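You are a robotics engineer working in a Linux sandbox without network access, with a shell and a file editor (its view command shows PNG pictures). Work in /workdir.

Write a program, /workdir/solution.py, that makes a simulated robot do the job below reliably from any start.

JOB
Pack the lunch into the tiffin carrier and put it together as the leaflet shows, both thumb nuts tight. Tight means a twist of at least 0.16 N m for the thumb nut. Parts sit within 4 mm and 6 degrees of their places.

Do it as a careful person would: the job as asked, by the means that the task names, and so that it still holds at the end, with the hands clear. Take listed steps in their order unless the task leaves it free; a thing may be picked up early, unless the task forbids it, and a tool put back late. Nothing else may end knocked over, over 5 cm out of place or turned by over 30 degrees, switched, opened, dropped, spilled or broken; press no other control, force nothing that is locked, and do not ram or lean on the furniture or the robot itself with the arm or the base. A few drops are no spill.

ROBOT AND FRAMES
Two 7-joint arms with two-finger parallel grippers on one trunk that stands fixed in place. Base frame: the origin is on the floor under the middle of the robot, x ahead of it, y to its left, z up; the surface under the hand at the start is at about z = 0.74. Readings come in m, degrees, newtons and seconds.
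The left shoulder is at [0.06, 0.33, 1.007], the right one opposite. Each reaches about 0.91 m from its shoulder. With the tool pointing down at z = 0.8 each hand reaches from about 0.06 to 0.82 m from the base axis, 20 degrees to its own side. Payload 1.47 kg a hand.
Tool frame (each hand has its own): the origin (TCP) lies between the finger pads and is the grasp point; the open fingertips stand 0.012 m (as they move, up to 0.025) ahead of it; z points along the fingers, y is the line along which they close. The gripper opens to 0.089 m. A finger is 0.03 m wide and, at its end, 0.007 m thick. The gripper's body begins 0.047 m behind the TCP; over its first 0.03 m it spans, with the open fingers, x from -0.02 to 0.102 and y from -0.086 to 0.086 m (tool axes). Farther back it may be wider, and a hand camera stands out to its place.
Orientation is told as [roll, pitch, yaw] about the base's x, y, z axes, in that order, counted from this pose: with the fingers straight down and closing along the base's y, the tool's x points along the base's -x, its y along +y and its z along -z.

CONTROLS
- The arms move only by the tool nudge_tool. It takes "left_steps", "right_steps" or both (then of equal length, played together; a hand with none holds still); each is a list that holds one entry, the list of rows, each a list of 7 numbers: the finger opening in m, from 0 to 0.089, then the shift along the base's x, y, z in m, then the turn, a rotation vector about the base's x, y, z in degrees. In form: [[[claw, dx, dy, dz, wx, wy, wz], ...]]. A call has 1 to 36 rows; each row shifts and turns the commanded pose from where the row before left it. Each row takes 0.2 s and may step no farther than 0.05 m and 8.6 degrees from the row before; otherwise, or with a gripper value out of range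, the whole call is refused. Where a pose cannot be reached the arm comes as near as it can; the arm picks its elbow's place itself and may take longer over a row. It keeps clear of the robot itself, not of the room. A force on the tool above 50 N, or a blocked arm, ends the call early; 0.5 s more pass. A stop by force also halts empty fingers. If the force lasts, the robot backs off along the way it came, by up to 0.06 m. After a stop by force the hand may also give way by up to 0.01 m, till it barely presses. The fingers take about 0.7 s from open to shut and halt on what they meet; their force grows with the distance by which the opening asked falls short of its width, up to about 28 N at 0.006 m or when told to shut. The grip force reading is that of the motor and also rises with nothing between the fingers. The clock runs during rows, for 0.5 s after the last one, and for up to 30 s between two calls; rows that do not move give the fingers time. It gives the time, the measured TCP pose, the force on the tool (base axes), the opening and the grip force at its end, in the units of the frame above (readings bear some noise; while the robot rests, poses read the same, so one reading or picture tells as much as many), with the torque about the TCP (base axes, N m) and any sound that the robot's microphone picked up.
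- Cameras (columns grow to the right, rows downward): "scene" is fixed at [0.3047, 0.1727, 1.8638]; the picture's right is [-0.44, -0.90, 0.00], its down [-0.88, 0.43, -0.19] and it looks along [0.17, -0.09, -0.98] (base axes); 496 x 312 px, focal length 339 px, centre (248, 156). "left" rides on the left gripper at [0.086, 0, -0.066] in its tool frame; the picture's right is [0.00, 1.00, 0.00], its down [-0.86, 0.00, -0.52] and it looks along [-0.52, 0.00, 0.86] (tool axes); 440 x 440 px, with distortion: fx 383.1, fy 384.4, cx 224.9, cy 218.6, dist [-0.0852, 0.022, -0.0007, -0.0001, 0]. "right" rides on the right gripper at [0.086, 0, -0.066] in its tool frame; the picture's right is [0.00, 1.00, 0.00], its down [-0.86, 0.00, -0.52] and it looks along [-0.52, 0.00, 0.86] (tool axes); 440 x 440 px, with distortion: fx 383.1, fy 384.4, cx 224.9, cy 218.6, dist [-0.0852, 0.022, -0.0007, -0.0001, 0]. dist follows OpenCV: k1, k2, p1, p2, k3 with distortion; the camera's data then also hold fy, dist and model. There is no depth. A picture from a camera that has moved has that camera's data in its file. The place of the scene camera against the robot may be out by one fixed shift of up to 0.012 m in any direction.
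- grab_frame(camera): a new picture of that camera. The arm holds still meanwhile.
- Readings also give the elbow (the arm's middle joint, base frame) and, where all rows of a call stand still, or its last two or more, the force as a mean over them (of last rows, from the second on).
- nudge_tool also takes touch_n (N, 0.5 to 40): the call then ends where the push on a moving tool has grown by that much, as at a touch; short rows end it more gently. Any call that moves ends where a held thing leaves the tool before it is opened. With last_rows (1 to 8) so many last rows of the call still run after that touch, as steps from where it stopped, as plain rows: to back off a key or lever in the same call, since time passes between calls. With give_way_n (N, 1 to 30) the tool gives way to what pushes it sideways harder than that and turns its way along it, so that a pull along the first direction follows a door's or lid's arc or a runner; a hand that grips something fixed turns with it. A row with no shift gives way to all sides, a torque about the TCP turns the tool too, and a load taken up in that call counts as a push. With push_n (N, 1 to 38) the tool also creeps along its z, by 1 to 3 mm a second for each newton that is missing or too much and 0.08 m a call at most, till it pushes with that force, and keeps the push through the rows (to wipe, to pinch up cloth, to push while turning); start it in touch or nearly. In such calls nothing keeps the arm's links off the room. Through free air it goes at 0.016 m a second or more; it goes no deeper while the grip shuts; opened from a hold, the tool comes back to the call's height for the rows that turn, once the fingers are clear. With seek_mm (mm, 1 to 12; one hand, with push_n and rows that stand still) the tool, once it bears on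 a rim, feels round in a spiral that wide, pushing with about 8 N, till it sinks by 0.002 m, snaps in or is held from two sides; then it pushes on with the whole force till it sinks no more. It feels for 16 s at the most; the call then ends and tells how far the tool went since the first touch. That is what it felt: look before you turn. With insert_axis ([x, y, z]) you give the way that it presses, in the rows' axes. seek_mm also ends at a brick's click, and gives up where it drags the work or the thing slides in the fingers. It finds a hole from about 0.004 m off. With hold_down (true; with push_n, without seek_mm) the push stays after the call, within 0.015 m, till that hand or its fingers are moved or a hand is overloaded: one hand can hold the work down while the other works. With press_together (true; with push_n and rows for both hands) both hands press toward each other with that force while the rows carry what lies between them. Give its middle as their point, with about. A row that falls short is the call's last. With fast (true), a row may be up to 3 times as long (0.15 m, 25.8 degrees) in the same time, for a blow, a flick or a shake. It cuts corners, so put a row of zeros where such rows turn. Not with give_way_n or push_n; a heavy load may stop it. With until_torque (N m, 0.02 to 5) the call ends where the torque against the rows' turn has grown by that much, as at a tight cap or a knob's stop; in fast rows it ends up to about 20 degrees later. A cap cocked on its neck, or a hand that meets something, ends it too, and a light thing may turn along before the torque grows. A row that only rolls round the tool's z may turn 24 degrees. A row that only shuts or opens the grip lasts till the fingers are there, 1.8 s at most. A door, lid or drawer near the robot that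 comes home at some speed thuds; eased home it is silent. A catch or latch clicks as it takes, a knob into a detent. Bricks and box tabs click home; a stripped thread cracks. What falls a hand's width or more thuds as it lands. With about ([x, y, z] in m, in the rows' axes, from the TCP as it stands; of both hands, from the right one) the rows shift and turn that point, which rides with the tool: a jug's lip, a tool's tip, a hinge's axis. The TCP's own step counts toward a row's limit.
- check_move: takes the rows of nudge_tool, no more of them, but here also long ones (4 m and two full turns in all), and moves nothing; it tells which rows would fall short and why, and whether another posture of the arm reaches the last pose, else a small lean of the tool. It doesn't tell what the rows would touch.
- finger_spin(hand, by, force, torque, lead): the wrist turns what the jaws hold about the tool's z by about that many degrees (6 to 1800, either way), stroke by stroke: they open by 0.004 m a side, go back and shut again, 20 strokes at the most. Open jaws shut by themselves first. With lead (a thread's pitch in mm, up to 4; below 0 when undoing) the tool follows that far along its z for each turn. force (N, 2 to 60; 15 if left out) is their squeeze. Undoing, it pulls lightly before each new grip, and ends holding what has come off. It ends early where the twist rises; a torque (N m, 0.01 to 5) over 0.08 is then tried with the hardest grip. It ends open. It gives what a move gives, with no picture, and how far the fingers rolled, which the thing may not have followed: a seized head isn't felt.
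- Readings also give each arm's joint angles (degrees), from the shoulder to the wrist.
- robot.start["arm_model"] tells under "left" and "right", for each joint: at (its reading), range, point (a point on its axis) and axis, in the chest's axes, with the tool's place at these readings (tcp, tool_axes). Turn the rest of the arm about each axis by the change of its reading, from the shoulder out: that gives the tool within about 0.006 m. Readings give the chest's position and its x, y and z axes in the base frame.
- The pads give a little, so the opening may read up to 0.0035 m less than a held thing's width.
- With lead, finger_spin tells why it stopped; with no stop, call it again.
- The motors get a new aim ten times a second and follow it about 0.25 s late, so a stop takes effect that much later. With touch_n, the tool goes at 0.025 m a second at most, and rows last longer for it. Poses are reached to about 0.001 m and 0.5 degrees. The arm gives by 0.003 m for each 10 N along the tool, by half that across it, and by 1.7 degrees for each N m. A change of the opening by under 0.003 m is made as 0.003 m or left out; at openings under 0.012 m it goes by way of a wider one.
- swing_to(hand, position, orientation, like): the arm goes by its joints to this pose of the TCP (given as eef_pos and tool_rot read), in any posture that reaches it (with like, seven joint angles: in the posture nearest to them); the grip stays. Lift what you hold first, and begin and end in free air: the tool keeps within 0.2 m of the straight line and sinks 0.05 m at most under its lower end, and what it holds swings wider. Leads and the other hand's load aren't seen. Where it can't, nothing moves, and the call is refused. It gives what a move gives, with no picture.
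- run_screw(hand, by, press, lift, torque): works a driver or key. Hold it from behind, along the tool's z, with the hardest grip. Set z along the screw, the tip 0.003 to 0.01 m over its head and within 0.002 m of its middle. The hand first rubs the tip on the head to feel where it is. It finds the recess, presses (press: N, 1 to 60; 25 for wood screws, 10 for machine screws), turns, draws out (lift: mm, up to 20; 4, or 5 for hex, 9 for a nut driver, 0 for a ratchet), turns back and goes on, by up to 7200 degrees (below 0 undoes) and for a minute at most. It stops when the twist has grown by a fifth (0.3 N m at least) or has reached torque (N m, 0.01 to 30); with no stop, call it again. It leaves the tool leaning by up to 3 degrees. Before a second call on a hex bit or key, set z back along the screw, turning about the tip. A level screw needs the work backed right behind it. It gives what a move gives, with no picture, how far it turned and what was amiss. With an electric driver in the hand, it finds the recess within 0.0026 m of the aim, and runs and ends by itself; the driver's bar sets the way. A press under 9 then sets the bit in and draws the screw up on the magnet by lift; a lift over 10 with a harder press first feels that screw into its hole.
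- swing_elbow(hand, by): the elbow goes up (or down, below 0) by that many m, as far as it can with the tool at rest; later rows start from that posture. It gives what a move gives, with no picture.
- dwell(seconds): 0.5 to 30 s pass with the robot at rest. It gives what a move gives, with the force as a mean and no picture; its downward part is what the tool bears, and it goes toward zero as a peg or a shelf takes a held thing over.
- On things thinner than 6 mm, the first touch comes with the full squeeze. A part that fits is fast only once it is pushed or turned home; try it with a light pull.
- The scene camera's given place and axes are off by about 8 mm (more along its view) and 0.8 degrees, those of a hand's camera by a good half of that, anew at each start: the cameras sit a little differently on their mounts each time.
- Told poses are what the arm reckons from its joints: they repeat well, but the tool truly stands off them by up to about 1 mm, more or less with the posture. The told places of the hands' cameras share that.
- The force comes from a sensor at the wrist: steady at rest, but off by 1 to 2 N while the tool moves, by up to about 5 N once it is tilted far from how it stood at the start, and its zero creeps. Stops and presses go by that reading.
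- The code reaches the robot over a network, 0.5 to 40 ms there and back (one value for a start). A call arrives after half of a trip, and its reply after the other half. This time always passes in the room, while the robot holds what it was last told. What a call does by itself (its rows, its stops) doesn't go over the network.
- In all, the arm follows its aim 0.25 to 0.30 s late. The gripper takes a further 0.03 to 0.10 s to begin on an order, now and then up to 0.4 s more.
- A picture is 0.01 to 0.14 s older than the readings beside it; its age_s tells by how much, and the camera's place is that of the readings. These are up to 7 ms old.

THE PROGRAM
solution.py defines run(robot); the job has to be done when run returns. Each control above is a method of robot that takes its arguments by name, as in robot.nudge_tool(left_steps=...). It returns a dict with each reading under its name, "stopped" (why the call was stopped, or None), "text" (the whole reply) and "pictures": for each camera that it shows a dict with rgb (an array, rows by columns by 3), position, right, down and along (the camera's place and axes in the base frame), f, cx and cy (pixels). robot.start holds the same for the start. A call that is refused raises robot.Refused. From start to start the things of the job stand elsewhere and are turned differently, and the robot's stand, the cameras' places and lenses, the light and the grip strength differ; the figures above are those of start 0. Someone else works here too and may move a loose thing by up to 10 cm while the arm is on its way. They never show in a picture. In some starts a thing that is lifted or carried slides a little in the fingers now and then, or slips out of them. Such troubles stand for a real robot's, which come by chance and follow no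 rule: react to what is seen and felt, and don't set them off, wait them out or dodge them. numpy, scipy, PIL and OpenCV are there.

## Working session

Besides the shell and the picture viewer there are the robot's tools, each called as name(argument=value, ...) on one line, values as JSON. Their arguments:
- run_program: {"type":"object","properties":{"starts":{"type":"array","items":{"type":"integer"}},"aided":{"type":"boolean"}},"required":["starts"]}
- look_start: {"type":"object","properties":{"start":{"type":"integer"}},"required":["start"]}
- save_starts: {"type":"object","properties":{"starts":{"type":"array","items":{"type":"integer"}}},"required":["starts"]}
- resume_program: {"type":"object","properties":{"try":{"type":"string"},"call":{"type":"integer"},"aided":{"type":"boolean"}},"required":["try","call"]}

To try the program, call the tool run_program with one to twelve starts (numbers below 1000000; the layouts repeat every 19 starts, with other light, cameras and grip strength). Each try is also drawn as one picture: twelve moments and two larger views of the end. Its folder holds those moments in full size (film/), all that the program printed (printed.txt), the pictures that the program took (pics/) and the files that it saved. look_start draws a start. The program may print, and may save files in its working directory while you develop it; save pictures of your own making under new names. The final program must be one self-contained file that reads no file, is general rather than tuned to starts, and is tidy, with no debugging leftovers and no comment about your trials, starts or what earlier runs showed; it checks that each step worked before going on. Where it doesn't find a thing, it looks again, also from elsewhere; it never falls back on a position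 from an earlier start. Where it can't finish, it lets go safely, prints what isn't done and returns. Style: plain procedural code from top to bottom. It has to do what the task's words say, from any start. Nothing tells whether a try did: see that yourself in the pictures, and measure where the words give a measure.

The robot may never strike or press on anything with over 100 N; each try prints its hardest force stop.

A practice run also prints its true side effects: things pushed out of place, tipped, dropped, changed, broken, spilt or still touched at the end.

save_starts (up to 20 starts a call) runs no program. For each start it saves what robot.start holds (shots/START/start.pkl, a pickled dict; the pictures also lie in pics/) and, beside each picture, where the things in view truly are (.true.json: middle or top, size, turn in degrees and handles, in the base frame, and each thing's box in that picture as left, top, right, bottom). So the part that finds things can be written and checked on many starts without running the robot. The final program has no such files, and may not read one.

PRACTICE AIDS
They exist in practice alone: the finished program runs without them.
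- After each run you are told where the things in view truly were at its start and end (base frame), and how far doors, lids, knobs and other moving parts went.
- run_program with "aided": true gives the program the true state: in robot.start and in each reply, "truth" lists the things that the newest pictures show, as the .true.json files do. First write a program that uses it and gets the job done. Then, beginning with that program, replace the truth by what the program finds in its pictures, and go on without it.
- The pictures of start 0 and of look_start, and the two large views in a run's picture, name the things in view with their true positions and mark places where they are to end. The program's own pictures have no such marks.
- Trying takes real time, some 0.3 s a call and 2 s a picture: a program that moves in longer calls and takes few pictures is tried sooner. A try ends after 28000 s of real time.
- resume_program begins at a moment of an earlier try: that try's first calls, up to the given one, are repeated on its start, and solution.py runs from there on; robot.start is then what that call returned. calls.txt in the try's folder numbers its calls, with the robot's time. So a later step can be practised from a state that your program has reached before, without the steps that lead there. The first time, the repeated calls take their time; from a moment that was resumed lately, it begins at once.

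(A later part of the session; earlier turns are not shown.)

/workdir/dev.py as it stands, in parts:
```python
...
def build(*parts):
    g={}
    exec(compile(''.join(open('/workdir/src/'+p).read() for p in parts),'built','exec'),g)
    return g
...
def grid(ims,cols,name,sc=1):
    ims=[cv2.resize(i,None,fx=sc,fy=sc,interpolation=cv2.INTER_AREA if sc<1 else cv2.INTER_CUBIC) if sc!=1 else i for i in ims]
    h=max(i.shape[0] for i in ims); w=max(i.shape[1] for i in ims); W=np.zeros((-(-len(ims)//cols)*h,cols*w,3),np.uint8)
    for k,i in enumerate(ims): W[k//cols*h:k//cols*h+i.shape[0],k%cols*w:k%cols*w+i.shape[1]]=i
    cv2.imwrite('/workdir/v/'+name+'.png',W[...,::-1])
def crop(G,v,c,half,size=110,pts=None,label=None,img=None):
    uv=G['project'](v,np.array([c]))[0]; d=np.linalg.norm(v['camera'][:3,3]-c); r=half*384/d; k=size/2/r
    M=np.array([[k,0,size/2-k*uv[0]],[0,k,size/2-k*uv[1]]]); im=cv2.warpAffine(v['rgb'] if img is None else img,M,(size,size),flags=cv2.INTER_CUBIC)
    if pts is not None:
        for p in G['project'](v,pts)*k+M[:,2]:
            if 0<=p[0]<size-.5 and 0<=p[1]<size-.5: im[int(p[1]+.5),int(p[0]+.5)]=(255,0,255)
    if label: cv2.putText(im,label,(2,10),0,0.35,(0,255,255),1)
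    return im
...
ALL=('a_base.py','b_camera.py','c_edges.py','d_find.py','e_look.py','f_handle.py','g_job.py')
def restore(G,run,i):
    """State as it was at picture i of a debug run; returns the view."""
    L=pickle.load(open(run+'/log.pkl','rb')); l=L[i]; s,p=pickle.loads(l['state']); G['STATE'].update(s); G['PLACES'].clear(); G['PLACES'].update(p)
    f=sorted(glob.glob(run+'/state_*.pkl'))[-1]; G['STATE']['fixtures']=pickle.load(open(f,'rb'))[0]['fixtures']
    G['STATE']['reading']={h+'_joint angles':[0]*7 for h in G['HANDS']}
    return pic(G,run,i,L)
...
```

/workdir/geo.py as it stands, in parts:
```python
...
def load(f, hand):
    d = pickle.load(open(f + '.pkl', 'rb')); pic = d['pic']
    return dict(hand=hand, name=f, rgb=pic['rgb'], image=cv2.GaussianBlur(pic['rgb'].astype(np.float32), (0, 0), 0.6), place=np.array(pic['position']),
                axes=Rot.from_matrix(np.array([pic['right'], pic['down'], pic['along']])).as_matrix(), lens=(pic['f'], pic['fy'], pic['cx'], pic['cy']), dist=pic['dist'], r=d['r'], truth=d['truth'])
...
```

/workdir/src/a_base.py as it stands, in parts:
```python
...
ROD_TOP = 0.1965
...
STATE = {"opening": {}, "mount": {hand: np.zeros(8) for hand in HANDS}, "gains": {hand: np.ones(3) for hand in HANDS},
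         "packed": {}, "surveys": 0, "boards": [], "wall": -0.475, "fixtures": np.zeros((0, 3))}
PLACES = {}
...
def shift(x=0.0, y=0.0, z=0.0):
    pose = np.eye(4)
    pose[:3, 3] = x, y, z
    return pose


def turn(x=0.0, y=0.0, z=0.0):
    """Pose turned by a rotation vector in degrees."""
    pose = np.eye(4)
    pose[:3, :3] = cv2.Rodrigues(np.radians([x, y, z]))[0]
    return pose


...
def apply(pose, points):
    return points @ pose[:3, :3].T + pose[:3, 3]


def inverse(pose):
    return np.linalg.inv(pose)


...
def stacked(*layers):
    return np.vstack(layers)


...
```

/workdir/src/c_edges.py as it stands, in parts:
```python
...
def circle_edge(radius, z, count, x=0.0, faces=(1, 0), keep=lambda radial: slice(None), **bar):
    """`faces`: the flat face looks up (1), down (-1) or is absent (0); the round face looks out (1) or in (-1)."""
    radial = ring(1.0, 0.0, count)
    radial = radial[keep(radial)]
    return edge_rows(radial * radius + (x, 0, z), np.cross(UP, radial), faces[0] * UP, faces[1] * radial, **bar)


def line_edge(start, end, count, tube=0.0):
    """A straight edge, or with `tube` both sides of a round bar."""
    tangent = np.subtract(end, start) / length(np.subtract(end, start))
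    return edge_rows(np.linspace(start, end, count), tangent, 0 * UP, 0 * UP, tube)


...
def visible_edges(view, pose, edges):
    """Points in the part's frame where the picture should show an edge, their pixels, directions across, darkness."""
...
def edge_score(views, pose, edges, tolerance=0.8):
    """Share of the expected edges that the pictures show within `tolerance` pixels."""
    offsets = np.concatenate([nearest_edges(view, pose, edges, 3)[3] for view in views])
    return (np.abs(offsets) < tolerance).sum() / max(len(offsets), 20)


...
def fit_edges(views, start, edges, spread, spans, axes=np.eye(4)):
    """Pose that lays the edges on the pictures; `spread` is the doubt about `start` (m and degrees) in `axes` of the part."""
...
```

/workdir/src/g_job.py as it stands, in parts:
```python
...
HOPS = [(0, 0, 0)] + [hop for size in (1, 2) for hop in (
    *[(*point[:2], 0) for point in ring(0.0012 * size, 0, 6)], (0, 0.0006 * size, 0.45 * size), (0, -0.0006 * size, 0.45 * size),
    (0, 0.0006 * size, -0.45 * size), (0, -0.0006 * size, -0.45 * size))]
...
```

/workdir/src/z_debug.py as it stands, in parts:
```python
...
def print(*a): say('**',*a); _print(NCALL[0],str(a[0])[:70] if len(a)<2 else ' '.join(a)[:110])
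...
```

```bash
cd /workdir
cat dev.py; cat src/c_edges.py
```

```text
import pickle,glob,sys,os,time
def build(*parts):
    g={}
    exec(compile(''.join(open('/workdir/src/'+p).read() for p in parts),'built','exec'),g)
    return g
import numpy as np, cv2
RUNS=sorted(glob.glob('/workdir/runs/014_*'))+sorted(glob.glob('/workdir/runs/013_*'))
NAMES={'tiffin frame':'frame','green tier':'green tier','yellow tier':'yellow tier','pink tier':'pink tier','sticky rice parcel':'parcel','dressing pot':'red pot','peanut pot':'blue pot','noodle salad helping':'noodles','tiffin lid':'lid','carrying handle':'handle','thumb nut':'nut'}
def load_run(G,run,want=None):
    L=pickle.load(open(run+'/log.pkl','rb')); V=[]; T={}
    for i,l in enumerate(L):
        for t in l['truth'] or []:
            if 'size' in t:
                n=NAMES.get(t['name'],t['name'])
                if not any(k[0]==n and np.linalg.norm(np.subtract(k[1],t['centre']))<0.01 for k in T): T[(n,tuple(t['centre']))]=t
        if want and not any(l['tag'].startswith(w) for w in want): continue
        shot=dict(l['pic']); shot['rgb']=cv2.imread(run+'/d%03d.png'%i)[...,::-1].copy()
        v=G['make_view'](l['hand'],shot,l['tool'],l['gap']); v['tag']=l['tag']; v['i']=i; v['truth']=l['truth']; V.append(v)
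    truth=[dict(t,name=k[0],pose=G['shift'](t['centre'][0],t['centre'][1],t['centre'][2]-t['size'][2]/2)@G['turn'](z=t['yaw'])) for k,t in T.items()]
    return V,truth
def grid(ims,cols,name,sc=1):
    ims=[cv2.resize(i,None,fx=sc,fy=sc,interpolation=cv2.INTER_AREA if sc<1 else cv2.INTER_CUBIC) if sc!=1 else i for i in ims]
    h=max(i.shape[0] for i in ims); w=max(i.shape[1] for i in ims); W=np.zeros((-(-len(ims)//cols)*h,cols*w,3),np.uint8)
    for k,i in enumerate(ims): W[k//cols*h:k//cols*h+i.shape[0],k%cols*w:k%cols*w+i.shape[1]]=i
    cv2.imwrite('/workdir/v/'+name+'.png',W[...,::-1])
def crop(G,v,c,half,size=110,pts=None,label=None,img=None):
    uv=G['project'](v,np.array([c]))[0]; d=np.linalg.norm(v['camera'][:3,3]-c); r=half*384/d; k=size/2/r
    M=np.array([[k,0,size/2-k*uv[0]],[0,k,size/2-k*uv[1]]]); im=cv2.warpAffine(v['rgb'] if img is None else img,M,(size,size),flags=cv2.INTER_CUBIC)
    if pts is not None:
        for p in G['project'](v,pts)*k+M[:,2]:
            if 0<=p[0]<size-.5 and 0<=p[1]<size-.5: im[int(p[1]+.5),int(p[0]+.5)]=(255,0,255)
    if label: cv2.putText(im,label,(2,10),0,0.35,(0,255,255),1)
    return im
def setup(G,run,want):
    S=G['STATE']; S['mount']=pickle.load(open('/workdir/mounts.pkl','rb'))[run]; V,T=load_run(G,run,want)
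    for h in G['HANDS']:
        S['gains'][h]=np.ones(3); G['balance_colours'](h,[v for v in V if v['hand']==h and v['tag']=='survey'])
    S['boards']=[(t['pose'],np.array(t['size'][:2])) for t in T if 'board' in t['name']]
    return V,T
def err(G,n,P,t):
    d=(G['middle'](n,P)-t['centre'])*1000; y=(G['heading_of'](P[:3,0])-t['yaw']+90)%180-90 if G['kind_of'](n) not in G['ROUND'] else 0
    return '%.0f,%.0f,%.0f y%.0f t%.0f%s'%(*d,y,G['tilt_of'](P),'/%d'%t['tilt'] if t['tilt'] else '')
ALL=('a_base.py','b_camera.py','c_edges.py','d_find.py','e_look.py','f_handle.py','g_job.py')
def restore(G,run,i):
    """State as it was at picture i of a debug run; returns the view."""
    L=pickle.load(open(run+'/log.pkl','rb')); l=L[i]; s,p=pickle.loads(l['state']); G['STATE'].update(s); G['PLACES'].clear(); G['PLACES'].update(p)
    f=sorted(glob.glob(run+'/state_*.pkl'))[-1]; G['STATE']['fixtures']=pickle.load(open(f,'rb'))[0]['fixtures']
    G['STATE']['reading']={h+'_joint angles':[0]*7 for h in G['HANDS']}
    return pic(G,run,i,L)
def pic(G,run,i,L):
    l=L[i]; shot=dict(l['pic']); shot['rgb']=cv2.imread(run+'/d%03d.png'%i)[...,::-1].copy()
    v=G['make_view'](l['hand'],shot,l['tool'],l['gap']); v.update(tag=l['tag'],i=i,truth=l['truth']); return v
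def overlay(G,v,pose,edges,sc=2,col=(255,0,255),im=None):
    im=cv2.resize(v['rgb'],None,fx=sc,fy=sc,interpolation=cv2.INTER_CUBIC) if im is None else im
    for p in G['visible_edges'](v,pose,edges)[1]: cv2.circle(im,tuple(np.round((p+.5)*sc-.5).astype(int).tolist()),1,col,-1)
    return im

# ---------------------------------------------------------------- fitting parts to edges

def edge_rows(points, tangents, face_a, face_b, tube=0.0, dark=False):
    """Edge samples: point, tangent, normals of the two faces that meet there, radius of a round bar, darkness."""
    sides = [(points, sign * tangents, face_a, face_b) for sign in ((1, -1) if tube else (1,))]
    return np.vstack([np.column_stack([np.broadcast_to(column, points.shape) for column in side]
                                      + [np.full((len(points), 2), (tube, dark))]) for side in sides])


def circle_edge(radius, z, count, x=0.0, faces=(1, 0), keep=lambda radial: slice(None), **bar):
    """`faces`: the flat face looks up (1), down (-1) or is absent (0); the round face looks out (1) or in (-1)."""
    radial = ring(1.0, 0.0, count)
    radial = radial[keep(radial)]
    return edge_rows(radial * radius + (x, 0, z), np.cross(UP, radial), faces[0] * UP, faces[1] * radial, **bar)


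def line_edge(start, end, count, tube=0.0):
    """A straight edge, or with `tube` both sides of a round bar."""
    tangent = np.subtract(end, start) / length(np.subtract(end, start))
    return edge_rows(np.linspace(start, end, count), tangent, 0 * UP, 0 * UP, tube)


def cylinder_edges(radius, bottom, top, count):
    return stacked(circle_edge(radius, top, count, faces=(1, 1)), circle_edge(radius, bottom, count, faces=(-1, 1)),
                   line_edge((0, 0, bottom + 0.001), (0, 0, top - 0.001), 5, radius))


def eyelets(z, hole):
    return [edge for side in (1, -1) for edge in (
        circle_edge(hole, z, 16, side * ROD_OFFSET),
        circle_edge(0.009, z, 28, side * ROD_OFFSET, keep=lambda radial: side * radial[:, 0] > -0.5))]


def rod_edges(bottom):
    count = int((ROD_TOP - bottom) / 0.005) + 4
    return stacked(*[edge for x in (ROD_OFFSET, -ROD_OFFSET) for edge in (
        line_edge((x, 0, bottom), (x, 0, ROD_TOP - 0.001), count, 0.003), circle_edge(0.003, ROD_TOP, 12, x))])


RIM = circle_edge(0.061, 0.0506, 72, tube=0.002, dark=True)
EDGES = {
    "frame": stacked(circle_edge(0.061, 0.005, 72, keep=lambda radial: np.abs(radial[:, 1]) > 0.17), rod_edges(0.02)),
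    "tier": stacked(RIM, *eyelets(0.0423, 0.00425)),
    "lid": circle_edge(0.0622, 0.0089, 96),
    "handle": stacked(line_edge((-0.031, 0, 0.0683), (0.031, 0, 0.0683), 20, 0.0077), *eyelets(0.0398, 0.0038)),
    "nut": stacked(cylinder_edges(0.0122, 0.0045, 0.0139, 40), circle_edge(0.0034, 0.0139, 16),
                   circle_edge(0.007, 0.0, 24, faces=(-1, 0)), circle_edge(0.0035, 0.0, 16, faces=(-1, 0))),
    "pot": stacked(cylinder_edges(0.0207, 0.0226, 0.031, 48), circle_edge(0.019, 0.0, 32, faces=(-1, 0)),
                   line_edge((0, 0, 0.002), (0, 0, 0.02), 12, 0.0195)),
    "parcel": stacked(*[ring(radius, z, 12) + corner for radius, z in ((0.002, 0.0), (0.006, 0.006), (0.006, 0.022), (0.002, 0.026))
                        for corner in rectangle((0.025, 0.039))]),
    "noodles": stacked(*[ring(radius, z) * (1.66, 1, 1) for radius, z in ((0.0244, 0.0), (0.0265, 0.008), (0.0255, 0.017), (0.014, 0.026))]),
}
HELD_EDGES = {  # what the camera sees of a part that is in its own hand
    "lid": EDGES["lid"], "nut": EDGES["nut"],
    "tier": stacked(circle_edge(0.0606, 0.052, 144, tube=0.0018, dark=True), circle_edge(0.0623, 0.0047, 96, faces=(0, 1)), *eyelets(0.0429, 0.0046)),
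    "handle": stacked(*eyelets(0.0398, 0.0041)[:2], *[line_edge((0.04, y, 0.04), (0.066, y, 0.04), 12) for y in (0.0062, -0.0062)],
                      line_edge((0, 0, 0.0683), (0.028, 0, 0.0683), 12, 0.0078), line_edge((0.0327, -0.004, 0.0735), (0.0327, 0.004, 0.0735), 12),
                      line_edge((0.0373, -0.005, 0.04), (0.0373, 0.005, 0.04), 8)),
}


def carrier_edges(parts, lowest):
    """Edges of the rods, as far as they stand free over a height, and of some packed parts, with the nuts that are on."""
    bare = max([lowest] + [SEATS[name] + 0.044 for name in STATE["packed"] if kind_of(name) in ("tier", "handle")])
    edges = stacked(rod_edges(bare), *[EDGES[kind_of(part)] + np.eye(14)[2] * SEATS[part] for part in parts if part in STATE["packed"]])
    for seat in [seat[:3, 3] for name, seat in STATE["packed"].items() if kind_of(name) == "nut"]:
        edges = stacked(edges[length(edges[:, :2] - seat[:2]) > 0.012], EDGES["nut"] + np.r_[seat, np.zeros(11)])
    return edges


def edges_of(name):
    """The edges of a part; for the frame, those of its rods together with the parts that lie uppermost on it."""
    return carrier_edges((top_part(), "handle"), 0.02) if name == "frame" and STATE["packed"] else EDGES[kind_of(name)]


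def outline_edges(view, pose, solid):
    """Edge samples spread evenly round the outline of a convex solid."""
    order = cv2.convexHull(project(view, apply(pose, solid)).astype(np.float32), clockwise=True, returnPoints=False).ravel()
    loop = solid[np.r_[order, order[0]]]
    run = np.r_[0, np.cumsum(length(np.diff(loop, axis=0)))]
    points = np.transpose([np.interp(np.arange(48) / 48 * run[-1], run, axis) for axis in loop.T])
    tangents = np.roll(points, -1, axis=0) - np.roll(points, 1, axis=0)
    return edge_rows(points, tangents / length(tangents)[:, None], 0 * UP, 0 * UP, dark=True)


def visible_edges(view, pose, edges):
    """Points in the part's frame where the picture should show an edge, their pixels, directions across, darkness."""
    if edges.shape[1] == 3:
        edges = outline_edges(view, pose, edges)
    toward = apply(inverse(pose), view["camera"][:3, 3]) - edges[:, :3]
    toward /= length(toward)[:, None]
    sideways = np.cross(edges[:, 3:6], toward)
    points = edges[:, :3] + edges[:, 12:13] * sideways / length(sideways)[:, None]
    pixels = project(view, apply(pose, points))
    along = project(view, apply(pose, points + 1e-4 * edges[:, 3:6])) - pixels
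    across = along[:, ::-1] * (-1, 1) / length(along)[:, None]
    faces = edges[:, 6:12].reshape(-1, 2, 3)
    facing = ((faces * toward[:, None]).sum(axis=2).max(axis=1) > 0.03) | ~faces.any(axis=(1, 2))
    seen = facing & ((length(sideways) > 0.75) | (edges[:, 12] < 0.01)) & (sample(view["free"], pixels[None])[0] > 0)
    return points[seen], pixels[seen], across[seen], edges[seen, 13:] > 0


def contrast(inner, outer, dark):
    """Size of a colour step; for a dark bar only a step up to a brighter outside counts."""
    return length(outer - inner) * ~(dark & ((outer - inner).sum(axis=2) < 0))


def edge_profiles(view, pixels, across, dark, span):
    """Contrast at half-pixel steps across each expected edge."""
    steps = np.arange(-span - 1.5, span + 1.6, 0.5)
    line = pixels[:, None] + across[:, None] * steps[:, None]
    along = (across[:, ::-1] * (1, -1))[:, None]
    colours = sum(sample(view["image"], line + offset * along) for offset in (-1, 0, 1)) / 3
    return steps[2:-2], contrast(colours[:, :-4], colours[:, 4:], dark)


def nearest_edges(view, pose, edges, span):
    """For each expected edge the best one within `span` pixels: part points, found pixels, directions, offsets."""
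    points, pixels, across, dark = visible_edges(view, pose, edges)
    if not len(points):
        return points, pixels, across, np.zeros(0)
    steps, strength = edge_profiles(view, pixels, across, dark, span)
    peak = (strength[:, 1:-1] >= strength[:, :-2]) & (strength[:, 1:-1] > strength[:, 2:]) & (strength[:, 1:-1] > 12)
    score = peak * np.sqrt(strength[:, 1:-1]) * np.exp(-(steps[1:-1] / span) ** 2)
    best, row = score.argmax(axis=1) + 1, np.arange(len(points))
    before, top, after = strength[row, best - 1], strength[row, best], strength[row, best + 1]
    offset = steps[best] + 0.25 * (before - after) / np.minimum(before - 2 * top + after, -1e-6)
    offset[~peak.any(axis=1)] = np.nan
    return points, pixels + across * offset[:, None], across, offset


def edge_misses(view, pose, found):
    points, pixels, across, _ = found
    return np.nan_to_num(((project(view, apply(pose, points)) - pixels) * across).sum(axis=1))


def edge_score(views, pose, edges, tolerance=0.8):
    """Share of the expected edges that the pictures show within `tolerance` pixels."""
    offsets = np.concatenate([nearest_edges(view, pose, edges, 3)[3] for view in views])
    return (np.abs(offsets) < tolerance).sum() / max(len(offsets), 20)


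def edge_support(view, pose, edges, shifts=np.zeros((1, 2))):
    """Summed colour change across the expected edges, for each of some shifts in the picture."""
    _, pixels, across, dark = visible_edges(view, pose, edges)
    if not len(pixels):
        return np.zeros(len(shifts))
    spots, step = pixels[:, None] + shifts, 1.5 * across[:, None]
    return np.sqrt(contrast(sample(view["image"], spots - step), sample(view["image"], spots + step), dark)).sum(axis=0)


def shifts_within(reach):
    return np.mgrid[-reach:reach + 1:2, -reach:reach + 1:2].reshape(2, -1).T


def matched_edges(view, pose, edges, span):
    """Like `nearest_edges`; over a wide span the edges are looked for all together."""
    if span < 10:
        return nearest_edges(view, pose, edges, span)
    points, pixels, across, _ = visible_edges(view, pose, edges)
    shifts = shifts_within(span)
    return points, pixels + shifts[edge_support(view, pose, edges, shifts).argmax()], across, None


def solve(misses, change, scale):
    """Least squares that discounts misses beyond `scale` pixels; `change` counts in expected spreads."""
    for _ in range(4):
        miss = misses(change)
        slopes = np.transpose([(misses(change + 1e-3 * axis) - miss) / 1e-3 for axis in np.eye(len(change))])
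        step = np.zeros(len(change))
        for _ in range(4):
            weighted = slopes.T / (1 + ((miss + slopes @ step) / scale) ** 2) / scale ** 2
            step = -np.linalg.solve(weighted @ slopes + np.eye(len(change)), weighted @ miss + change)
        change = change + step
        if np.abs(slopes @ step).max(initial=0) < 1:
            break
    return change


def fit_edges(views, start, edges, spread, spans, axes=np.eye(4)):
    """Pose that lays the edges on the pictures; `spread` is the doubt about `start` (m and degrees) in `axes` of the part."""
    def posed(trial):
        return varied(start @ axes, trial * spread) @ inverse(axes)
    change = np.zeros(6)
    for span in spans:
        found = [matched_edges(view, posed(change), edges, span) for view in views]
        change = solve(lambda trial: np.concatenate([edge_misses(view, posed(trial), edge) for view, edge in zip(views, found)]),
                       change, min(span / 4, 3))
    return posed(change)


def fit_mount(hand, views, start, edges):
    """Finds how the camera really sits, from views of one round part that lies flat; tells how well they then agree."""
    spread = np.array([0.01, 0.01, 0.0002, 0.02, 0.02, 0] + [0.004] * 3 + [0.4] * 3 + [0.1, 0.1])

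    def adopt(trial):
        part, STATE["mount"][hand] = np.split(trial * spread, [6])
        for view in views:
            view["camera"] = camera_pose(view)
        return varied(start, part)

    def misses(trial):
        pose = adopt(trial)
        return np.concatenate([edge_misses(view, pose, edge) for view, edge in zip(views, found)])
    change = np.zeros(len(spread))
    for span in (36, 14, 8, 6, 4, 3, 2, 2):
        found = [matched_edges(view, adopt(change), edges, span) for view in views]
        change = solve(misses, change, min(span / 4, 3))
    return min(edge_score([view], adopt(change), edges, 1.5) for view in views)
```

```bash
cd /workdir && cat > t4.py <<'EOF'
from dev import *
G=build(*ALL); ims=[]
for s in (0,1,3,4,6,7):
    run='runs/017_start%d'%s; L=pickle.load(open(run+'/log.pkl','rb'))
    for i,l in enumerate(L):
        if l['tag'].startswith('held nut') and abs(l['tool'][2,3]-1.0)<0.012 and L[i-1]['tag'].startswith('hover'):
            v=restore(G,run,i); F=G['PLACES']['frame']
            tips=G['apply'](F,np.array([[.077,0,.1965],[-.077,0,.1965]])); d=np.linalg.norm(tips[:,:2]-l['tool'][:2,3],axis=1)
            if d.min()>0.01: continue
            c=tips[d.argmin()]; print(s,i,l['tool'][:3,3].round(3),G['project'](v,c[None]).round())
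            ims.append(crop(G,v,c+[0,0,0.004],0.026,300,G['ring'](.003,0,12)+c,label='%d/%d'%(s,i)))
grid(ims,3,'rodview')
EOF
python t4.py
```

```text
0 167 [ 0.569 -0.054  1.   ] [[231. 234.]]
0 181 [0.551 0.097 1.   ] [[232. 233.]]
1 154 [ 0.531 -0.075  1.   ] [[227. 233.]]
1 178 [0.526 0.076 1.001] [[225. 231.]]
3 149 [0.432 0.043 1.   ] [[221. 231.]]
4 188 [0.58  0.015 1.   ] [[230. 245.]]
6 220 [ 0.55  -0.042  1.   ] [[234. 246.]]
7 179 [0.378 0.076 1.   ] [[230. 229.]]
7 189 [0.326 0.221 1.   ] [[228. 233.]]
```

View /workdir/v/rodview.png

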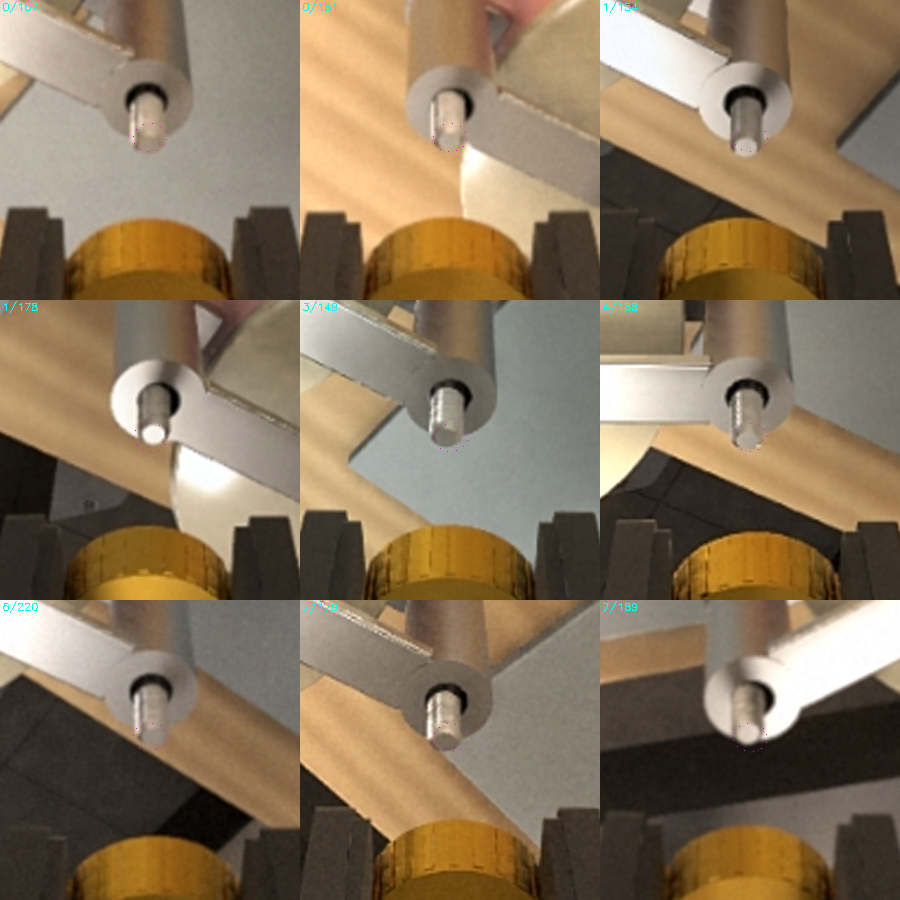

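```bash
cd /workdir && cat > t4.py <<'EOF'
from dev import *
import re
G=build(*ALL); globals().update({k:v for k,v in G.items() if not k.startswith('__') and k not in('grid',)}); ims=[]
ROD_END=stacked(line_edge((0,0,0.185),(0,0,0.1955),12,0.003),circle_edge(0.003,0.1957,24,faces=(0,-1)),circle_edge(0.0022,ROD_TOP,12))
SLEEVE=stacked(circle_edge(0.009,0.183,36),circle_edge(0.0039,0.183,24,faces=(0,1)),line_edge((0,0,0.165),(0,0,0.18),8,0.009))
for s in (0,1,3,4,6,7):
    run='runs/017_start%d'%s; L=pickle.load(open(run+'/log.pkl','rb')); D=open(run+'/dbg.txt').read().split('\n')
    for i,l in enumerate(L):
        if l['tag'].startswith('held nut') and abs(l['tool'][2,3]-1.0)<0.012 and L[i-1]['tag'].startswith('hover'):
            v=restore(G,run,i); F=PLACES['frame']
            tips=apply(F,np.array([[.077,0,0],[-.077,0,0]])); d=np.linalg.norm(tips[:,:2]-l['tool'][:2,3],axis=1)
            if d.min()>0.01: continue
            c=tips[d.argmin()]; P=shift(*c); sp=np.array([.002,.002,.0002,0,0,0])
            P1=fit_edges([v],P,stacked(ROD_END,SLEEVE),sp,(12,6,4)); P2=fit_edges([v],P1,ROD_END,sp/3,(3,2.5,2))
            k=[j for j,x in enumerate(D) if 'held %d '%i in x][0]; n=0
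            for x in D[k:]:
                if 'lower 10.5' in x: n+=1
                if 'spin' in x: sx=np.array(eval(re.search(r'\[.*?\]',x).group())); break
            # where the nut hung at the last hop
            hold=STATE['hold']; R=l['tool'][:3,:3].T
            goal=l['tool']@inverse(hold['grip']); h=HOPS[n-1]; ok=(goal@shift(h[0],h[1]))[:3,3]
            f=lambda p:(R@((p-c)*[1,1,0])*1e3)[:2].round(1)
            print(s,i,'hops',n,'sleeve',f(P1[:3,3]),'rod',f(P2[:3,3]),'went on at',f(ok),'spin',f(sx),'m%.2f'%edge_score([v],P2,ROD_END,1.))
            e=visible_edges(v,P2,ROD_END)[0]
            ims.append(crop(G,v,c+[0,0,0.19],0.014,300,apply(P2,e),label='%d/%d'%(s,i)))
grid(ims,3,'rodview')
EOF
python t4.py
```

```text
0 167 hops 5 sleeve [-0.6 -0.5] rod [-1.1 -0.6] went on at [-0.8 -0.3] spin [-2.3  0.1] m0.79
0 181 hops 1 sleeve [-1.6  0.4] rod [-1.2  0.2] went on at [-0.  -0.2] spin [-0.4 -1.5] m0.62
1 154 hops 15 sleeve [-1.2 -1.1] rod [-1.7 -0.9] went on at [-2.8  0.2] spin [-4.5 -1.9] m0.81
1 178 hops 1 sleeve [-0.2  1.3] rod [1.1 0.5] went on at [-0.1 -0. ] spin [1.2 0.2] m0.81
3 149 hops 3 sleeve [ 0.3 -0.7] rod [ 0.5 -1. ] went on at [ 0.4 -0.8] spin [-0.9 -0. ] m0.83
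4 188 hops 1 sleeve [-0.2 -0.2] rod [-0.5  0.1] went on at [ 0.2 -0.3] spin [-0.8 -0.4] m0.57
6 220 hops 2 sleeve [1.  0.3] rod [0.5 0.1] went on at [ 1.  -0.1] spin [ 0.3 -0.4] m0.60
7 179 hops 1 sleeve [-0.6 -1. ] rod [-0.6 -1.2] went on at [ 0.2 -0.2] spin [-1.6  0.7] m0.92
7 189 hops 12 sleeve [-0.1  0.1] rod [ 1.  -0.5] went on at [2.2 0.2] spin [ 0.8 -7. ] m0.85
```

View /workdir/v/rodview.png

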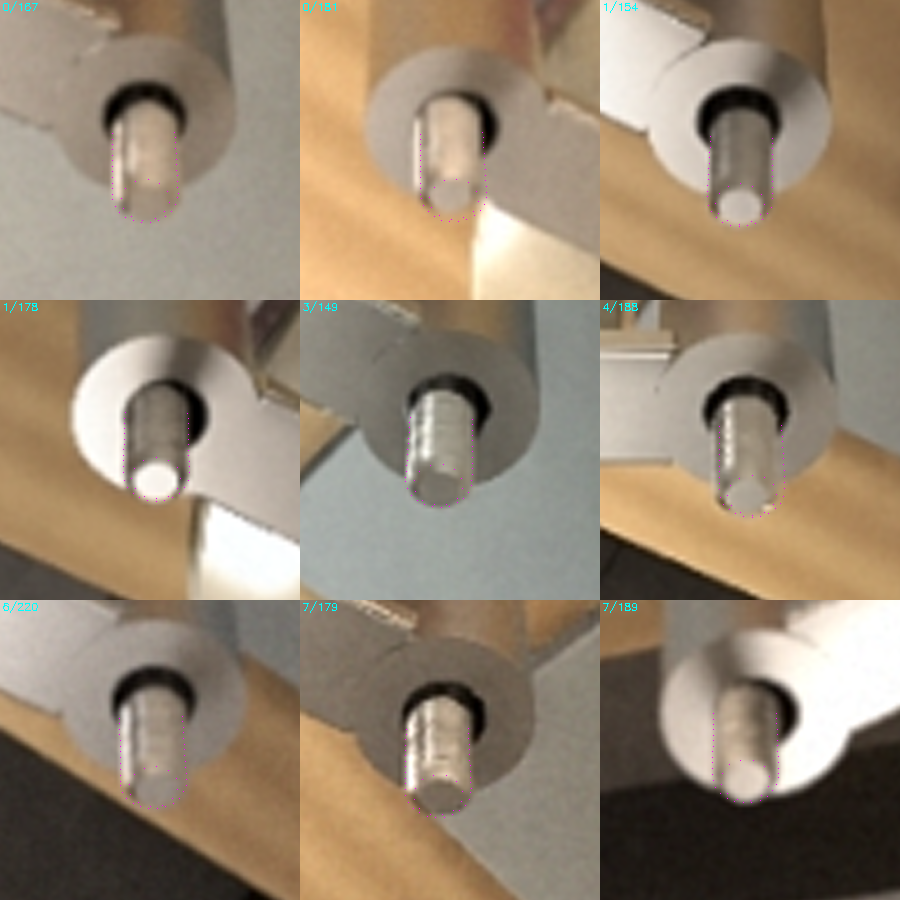

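```bash
cd /workdir && echo "-- 6"; awk '/install\(.noodles/{f=1} /install\(.lid/{f=0} f' runs/017_start6/dbg.txt | cut -c1-150; echo "-- 4"; grep -B6 -A8 "yellow tier is not held" runs/017_start4/dbg.txt | cut -c1-150; echo "-- 7"; grep -B3 -A7 "fingers met" runs/017_start7/dbg.txt | cut -c1-170; echo "-- seen"; grep -h "seen" runs/017_*/dbg.txt | awk '{print $4}' | sort -n | head -12 | xargs
```

```text
-- 6
 665  858s == install('noodles',)
 675  872s carrier right 111 [0.5406 0.0347 0.74  ] 98.12 m0.46/0.67  [-0.4  0.7  0.2] y0.1 t0/0
 681  879s look right noodles at [ 0.621 -0.115  0.765] err [0.9 0.3 0. ] y2.0 t0/0
 698  900s   stop nudge_tool stopped in row 2 (right hand): the held thing left the tool; the commanded pose is now the measured one
 701  904s ** Setback: the noodles is not held as it should be.
 746  950s   wall -0.582 missing []
 755  971s carrier right 130 [0.5405 0.0347 0.74  ] 98.10 m0.44/0.68  [-0.5  0.7  0.2] y0.1 t0/0
 761  979s look right noodles at [ 0.622 -0.115  0.765] err [0.4 0.1 0. ] y1.6 t0/0
 781 1005s ** Setback: the noodles is not held as it should be.
 826 1053s   survey nut 2 [313. 853.   5.] 91 0
 826 1053s   wall -0.582 missing []
 835 1073s carrier right 149 [0.5406 0.0349 0.74  ] 98.16 m0.47/0.65  [-0.4  0.9  0.2] y0.2 t0/0
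 841 1081s look right noodles at [ 0.631 -0.111  0.765] err [-0.7 -0.3  0. ] y0.4 t0/0
 858 1101s ** Setback: the noodles is not held as it should be.
 906 1150s   survey nut 2 [313. 852.   6.] 92 0
 906 1150s   wall -0.582 missing []
 915 1171s carrier right 168 [0.5406 0.0349 0.74  ] 98.14 m0.48/0.66  [-0.4  0.9  0.2] y0.1 t0/0
 921 1177s look right noodles at [ 0.631 -0.111  0.765] err [0.1 0.2 0. ] y1.0 t0/0
 938 1200s ** Setback: the noodles is not held as it should be.
 986 1247s   wall -0.582 missing []
 995 1268s carrier right 187 [0.5406 0.0348 0.74  ] 98.17 m0.46/0.64  [-0.4  0.8  0.2] y0.2 t0/0
1001 1274s look right noodles at [ 0.632 -0.11   0.765] err [-0.  -0.3  0. ] y1.5 t0/0
1019 1298s take right noodles fit True c0.10 at [ 0.632 -0.11   0.765] err [ 0.5 -0.4  0. ] y0.7 t0/0 gap 0.0508 1.6
1022 1300s held 190 moved [0. 0. 0.] [-0. -0.  0.] m0.05  [-0.5 -0.2  0.4] y0.2 t0/0
1022 1300s   seen 0.68
1032 1314s   lower 73.0 left 0.2 z 0.8771 [0.0, 0.3, -0.3] [-0.04, 0.02, -0.01]
1047 1330s carrier right 194 [0.5405 0.0348 0.74  ] 98.04 m0.46/0.67  [-0.5  0.8  0.2] y0.0 t0/0
1047 1330s confirm noodles m0.65 fit [ 0.4 -0.2  0. ] 2 t0 seat  [-0.5 -0.2  0. ] y0.0 t0/0
-- 4
 514  653s carrier right 79 [0.5428 0.083  0.74  ] 118.32 m0.56/0.81  [-0.2 -0.   0.2] y0.3 t0/0
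 514  653s confirm parcel 2 m0.77 fit [ 2.8 -1.4  0. ] 2 t0 seat  [0.3 2.9 0. ] y-0.7 t0/0
 514  653s == install('yellow tier',)
 524  666s carrier left 82 [0.5428 0.0834 0.74  ] 118.36 m0.52/0.76  [-0.2  0.4  0.2] y0.4 t0/0
 530  672s look left yellow tier at [0.557 0.33  0.776] err [-0.1  0.3  0. ] y-0.3 t0/0
 550  697s   stop nudge_tool stopped in row 4 (left hand): the held thing left the tool; the commanded pose is now the measured one
 550  697s ** Setback: the yellow tier is not held as it should be.
 594  744s   wall -0.532 missing []
 604  769s carrier left 101 [0.5427 0.0835 0.74  ] 118.40 m0.56/0.80  [-0.3  0.5  0.2] y0.4 t0/0
 610  775s look left yellow tier at [0.554 0.333 0.776] err [ 0.1 -0.2  0. ] y0.3 t0/0
 630  800s take left yellow tier fit True c0.03 at [0.554 0.333 0.776] err [ 0.1 -0.4  0. ] y0.3 t0/0 gap 0.0055 21.7
 633  802s held 104 moved [ 0.9 -0.1 -0.4] [ 0.3  0.  -0.7] m0.87  [-0.3 -0.6  0.1] y-0.5 t0/1
 633  802s   seen 0.59
 643  812s   lower 10.5 left 0.0 z 0.9552 [-0.2, 0.3, -1.0] [-0.05, -0.14, 0.01]
 646  822s   lower 105.9 left 3.0 z 0.8526 [0.0, 0.0, 0.8] [-0.04, -0.03, 0.02]
-- 7
 884 1137s == install('nut 1',)
 893 1145s carrier right 150 [0.351  0.1489 0.74  ] -70.68 m0.47/0.52  [-1.  -0.1  0.2] y0.3 t0/0
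 899 1152s look right nut 1 at [ 0.324 -0.336  0.747] err [0.  0.2 0. ] y0.0 t0/0
 906 1163s ** Setback: the fingers met something at the nut 1.
 954 1215s   wall -0.530 missing []
 963 1230s carrier right 169 [0.3513 0.149  0.74  ] -70.66 m0.48/0.57  [-0.7  0.   0.2] y0.3 t0/0
 969 1238s look right nut 1 at [ 0.324 -0.336  0.747] err [-0.2  0.3  0. ] y0.0 t0/0
 989 1263s take right nut 1 move True c0.48 at [ 0.324 -0.336  0.747] err [-0.2  0.4  0. ] y0.0 t0/0 gap 0.0232 22.9
 993 1269s held 172 moved [ 0.9  0.2 -0.2] [-0.1 -0.9  0. ] m0.84  [ 0.6  0.7 -0.1] y0.0 t1/0
1003 1281s   lower 28.0 left 3.6 z 0.7795 [0.1, -0.7, 0.6] [0.16, -0.02, -0.07]
1010 1290s put nut 1 [ 0.496 -0.046  0.75 ]
-- seen
0.51 0.59 0.60 0.64 0.65 0.65 0.65 0.66 0.66 0.66 0.67 0.67
```

```bash
cd /workdir && grep -h "take .* \(noodles\|parcel\|red pot\|blue pot\)" runs/01[5-7]_*/dbg.txt | awk '{n=$5; print n, $(NF-1), $NF}' | sort | awk '{a[$1]=a[$1]" "$2"/"$3} END{for(k in a) print k":"a[k]}'; python - <<'EOF'
import json,glob
S={}
for f in sorted(glob.glob('/workdir/shots/*/pics/*scene*.true.json')):
    d=json.load(open(f)); d=d if isinstance(d,list) else d.get('things',d)
    for t in d:
        if 'size' in t and t['name'] in('noodle salad helping','sticky rice parcel') and not t.get('tilt'): S.setdefault(t['name'],set()).add(tuple(t['size']))
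print(S)
EOF
grep -h "left the tool\|not held" runs/01[5-7]_*/dbg.txt -H | cut -c1-120; sed -n 690,701p runs/017_start6/calls.txt | xargs
```

```text
there: parcel/2. parcel/2. parcel/2. parcel/2. parcel/2. the/noodles. the/noodles. the/noodles. the/noodles.
red: 0.0413/2.8 0.0413/4.1 0.0413/4.7 0.0414/3.0 0.0415/17.5 0.0415/17.7 0.0415/18.0 0.0415/4.4 0.0416/16.4 0.0416/18.3 0.0416/18.4 0.0416/4.2 0.0422/4.1
parcel: 0.0367/3.5 0.0504/3.4 0.0504/3.5 0.0504/3.9 0.0504/4.6 0.0504/4.7 0.0504/5.2 0.0505/4.2 0.0505/4.7 0.0507/3.6 0.0507/3.9 0.0508/3.2 0.0508/3.4 0.0508/3.5 0.0508/3.9 0.0508/4.0 0.0508/4.0 0.0508/4.0 0.0508/4.0 0.0508/4.4 0.0509/2.4 0.0509/3.3 0.0509/3.7 0.0509/3.8 0.0509/3.9 0.0511/3.5 0.052/5.8 0.0888/0.0
noodles: 0.0508/1.6 0.0508/2.1 0.0508/2.3 0.0508/2.5 0.0508/2.7 0.0511/2.3 0.0511/2.4 0.0511/2.8 0.0512/1.9 0.0512/2.1 0.0517/3.8
blue: 0.0413/4.3 0.0413/4.3 0.0414/3.6 0.0415/17.9 0.0415/18.1 0.0415/18.1 0.0415/18.1 0.0416/16.6 0.042/18.0 0.042/18.4 0.042/18.4
{'sticky rice parcel': {(0.038, 0.052, 0.028)}, 'noodle salad helping': {(0.088, 0.053, 0.03)}}
runs/016_start14/dbg.txt: 863 1090s   stop nudge_tool stopped in row 5 (right hand): the held thing left the tool; the c
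runs/017_start4/dbg.txt: 550  697s   stop nudge_tool stopped in row 4 (left hand): the held thing left the tool; the com
runs/017_start4/dbg.txt: 550  697s ** Setback: the yellow tier is not held as it should be.
runs/017_start6/dbg.txt: 698  900s   stop nudge_tool stopped in row 2 (right hand): the held thing left the tool; the co
runs/017_start6/dbg.txt: 701  904s ** Setback: the noodles is not held as it should be.
runs/017_start6/dbg.txt: 781 1005s ** Setback: the noodles is not held as it should be.
runs/017_start6/dbg.txt: 858 1101s ** Setback: the noodles is not held as it should be.
runs/017_start6/dbg.txt: 938 1200s ** Setback: the noodles is not held as it should be.
690 891.8 s nudge_tool 691 892.8 s nudge_tool 692 893.6 s nudge_tool 693 894.5 s nudge_tool 694 895.3 s nudge_tool 695 896.3 s nudge_tool 696 897.0 s nudge_tool 697 898.2 s nudge_tool 698 899.7 s nudge_tool 699 901.4 s nudge_tool 700 902.8 s nudge_tool 701 904.2 s nudge_tool
```

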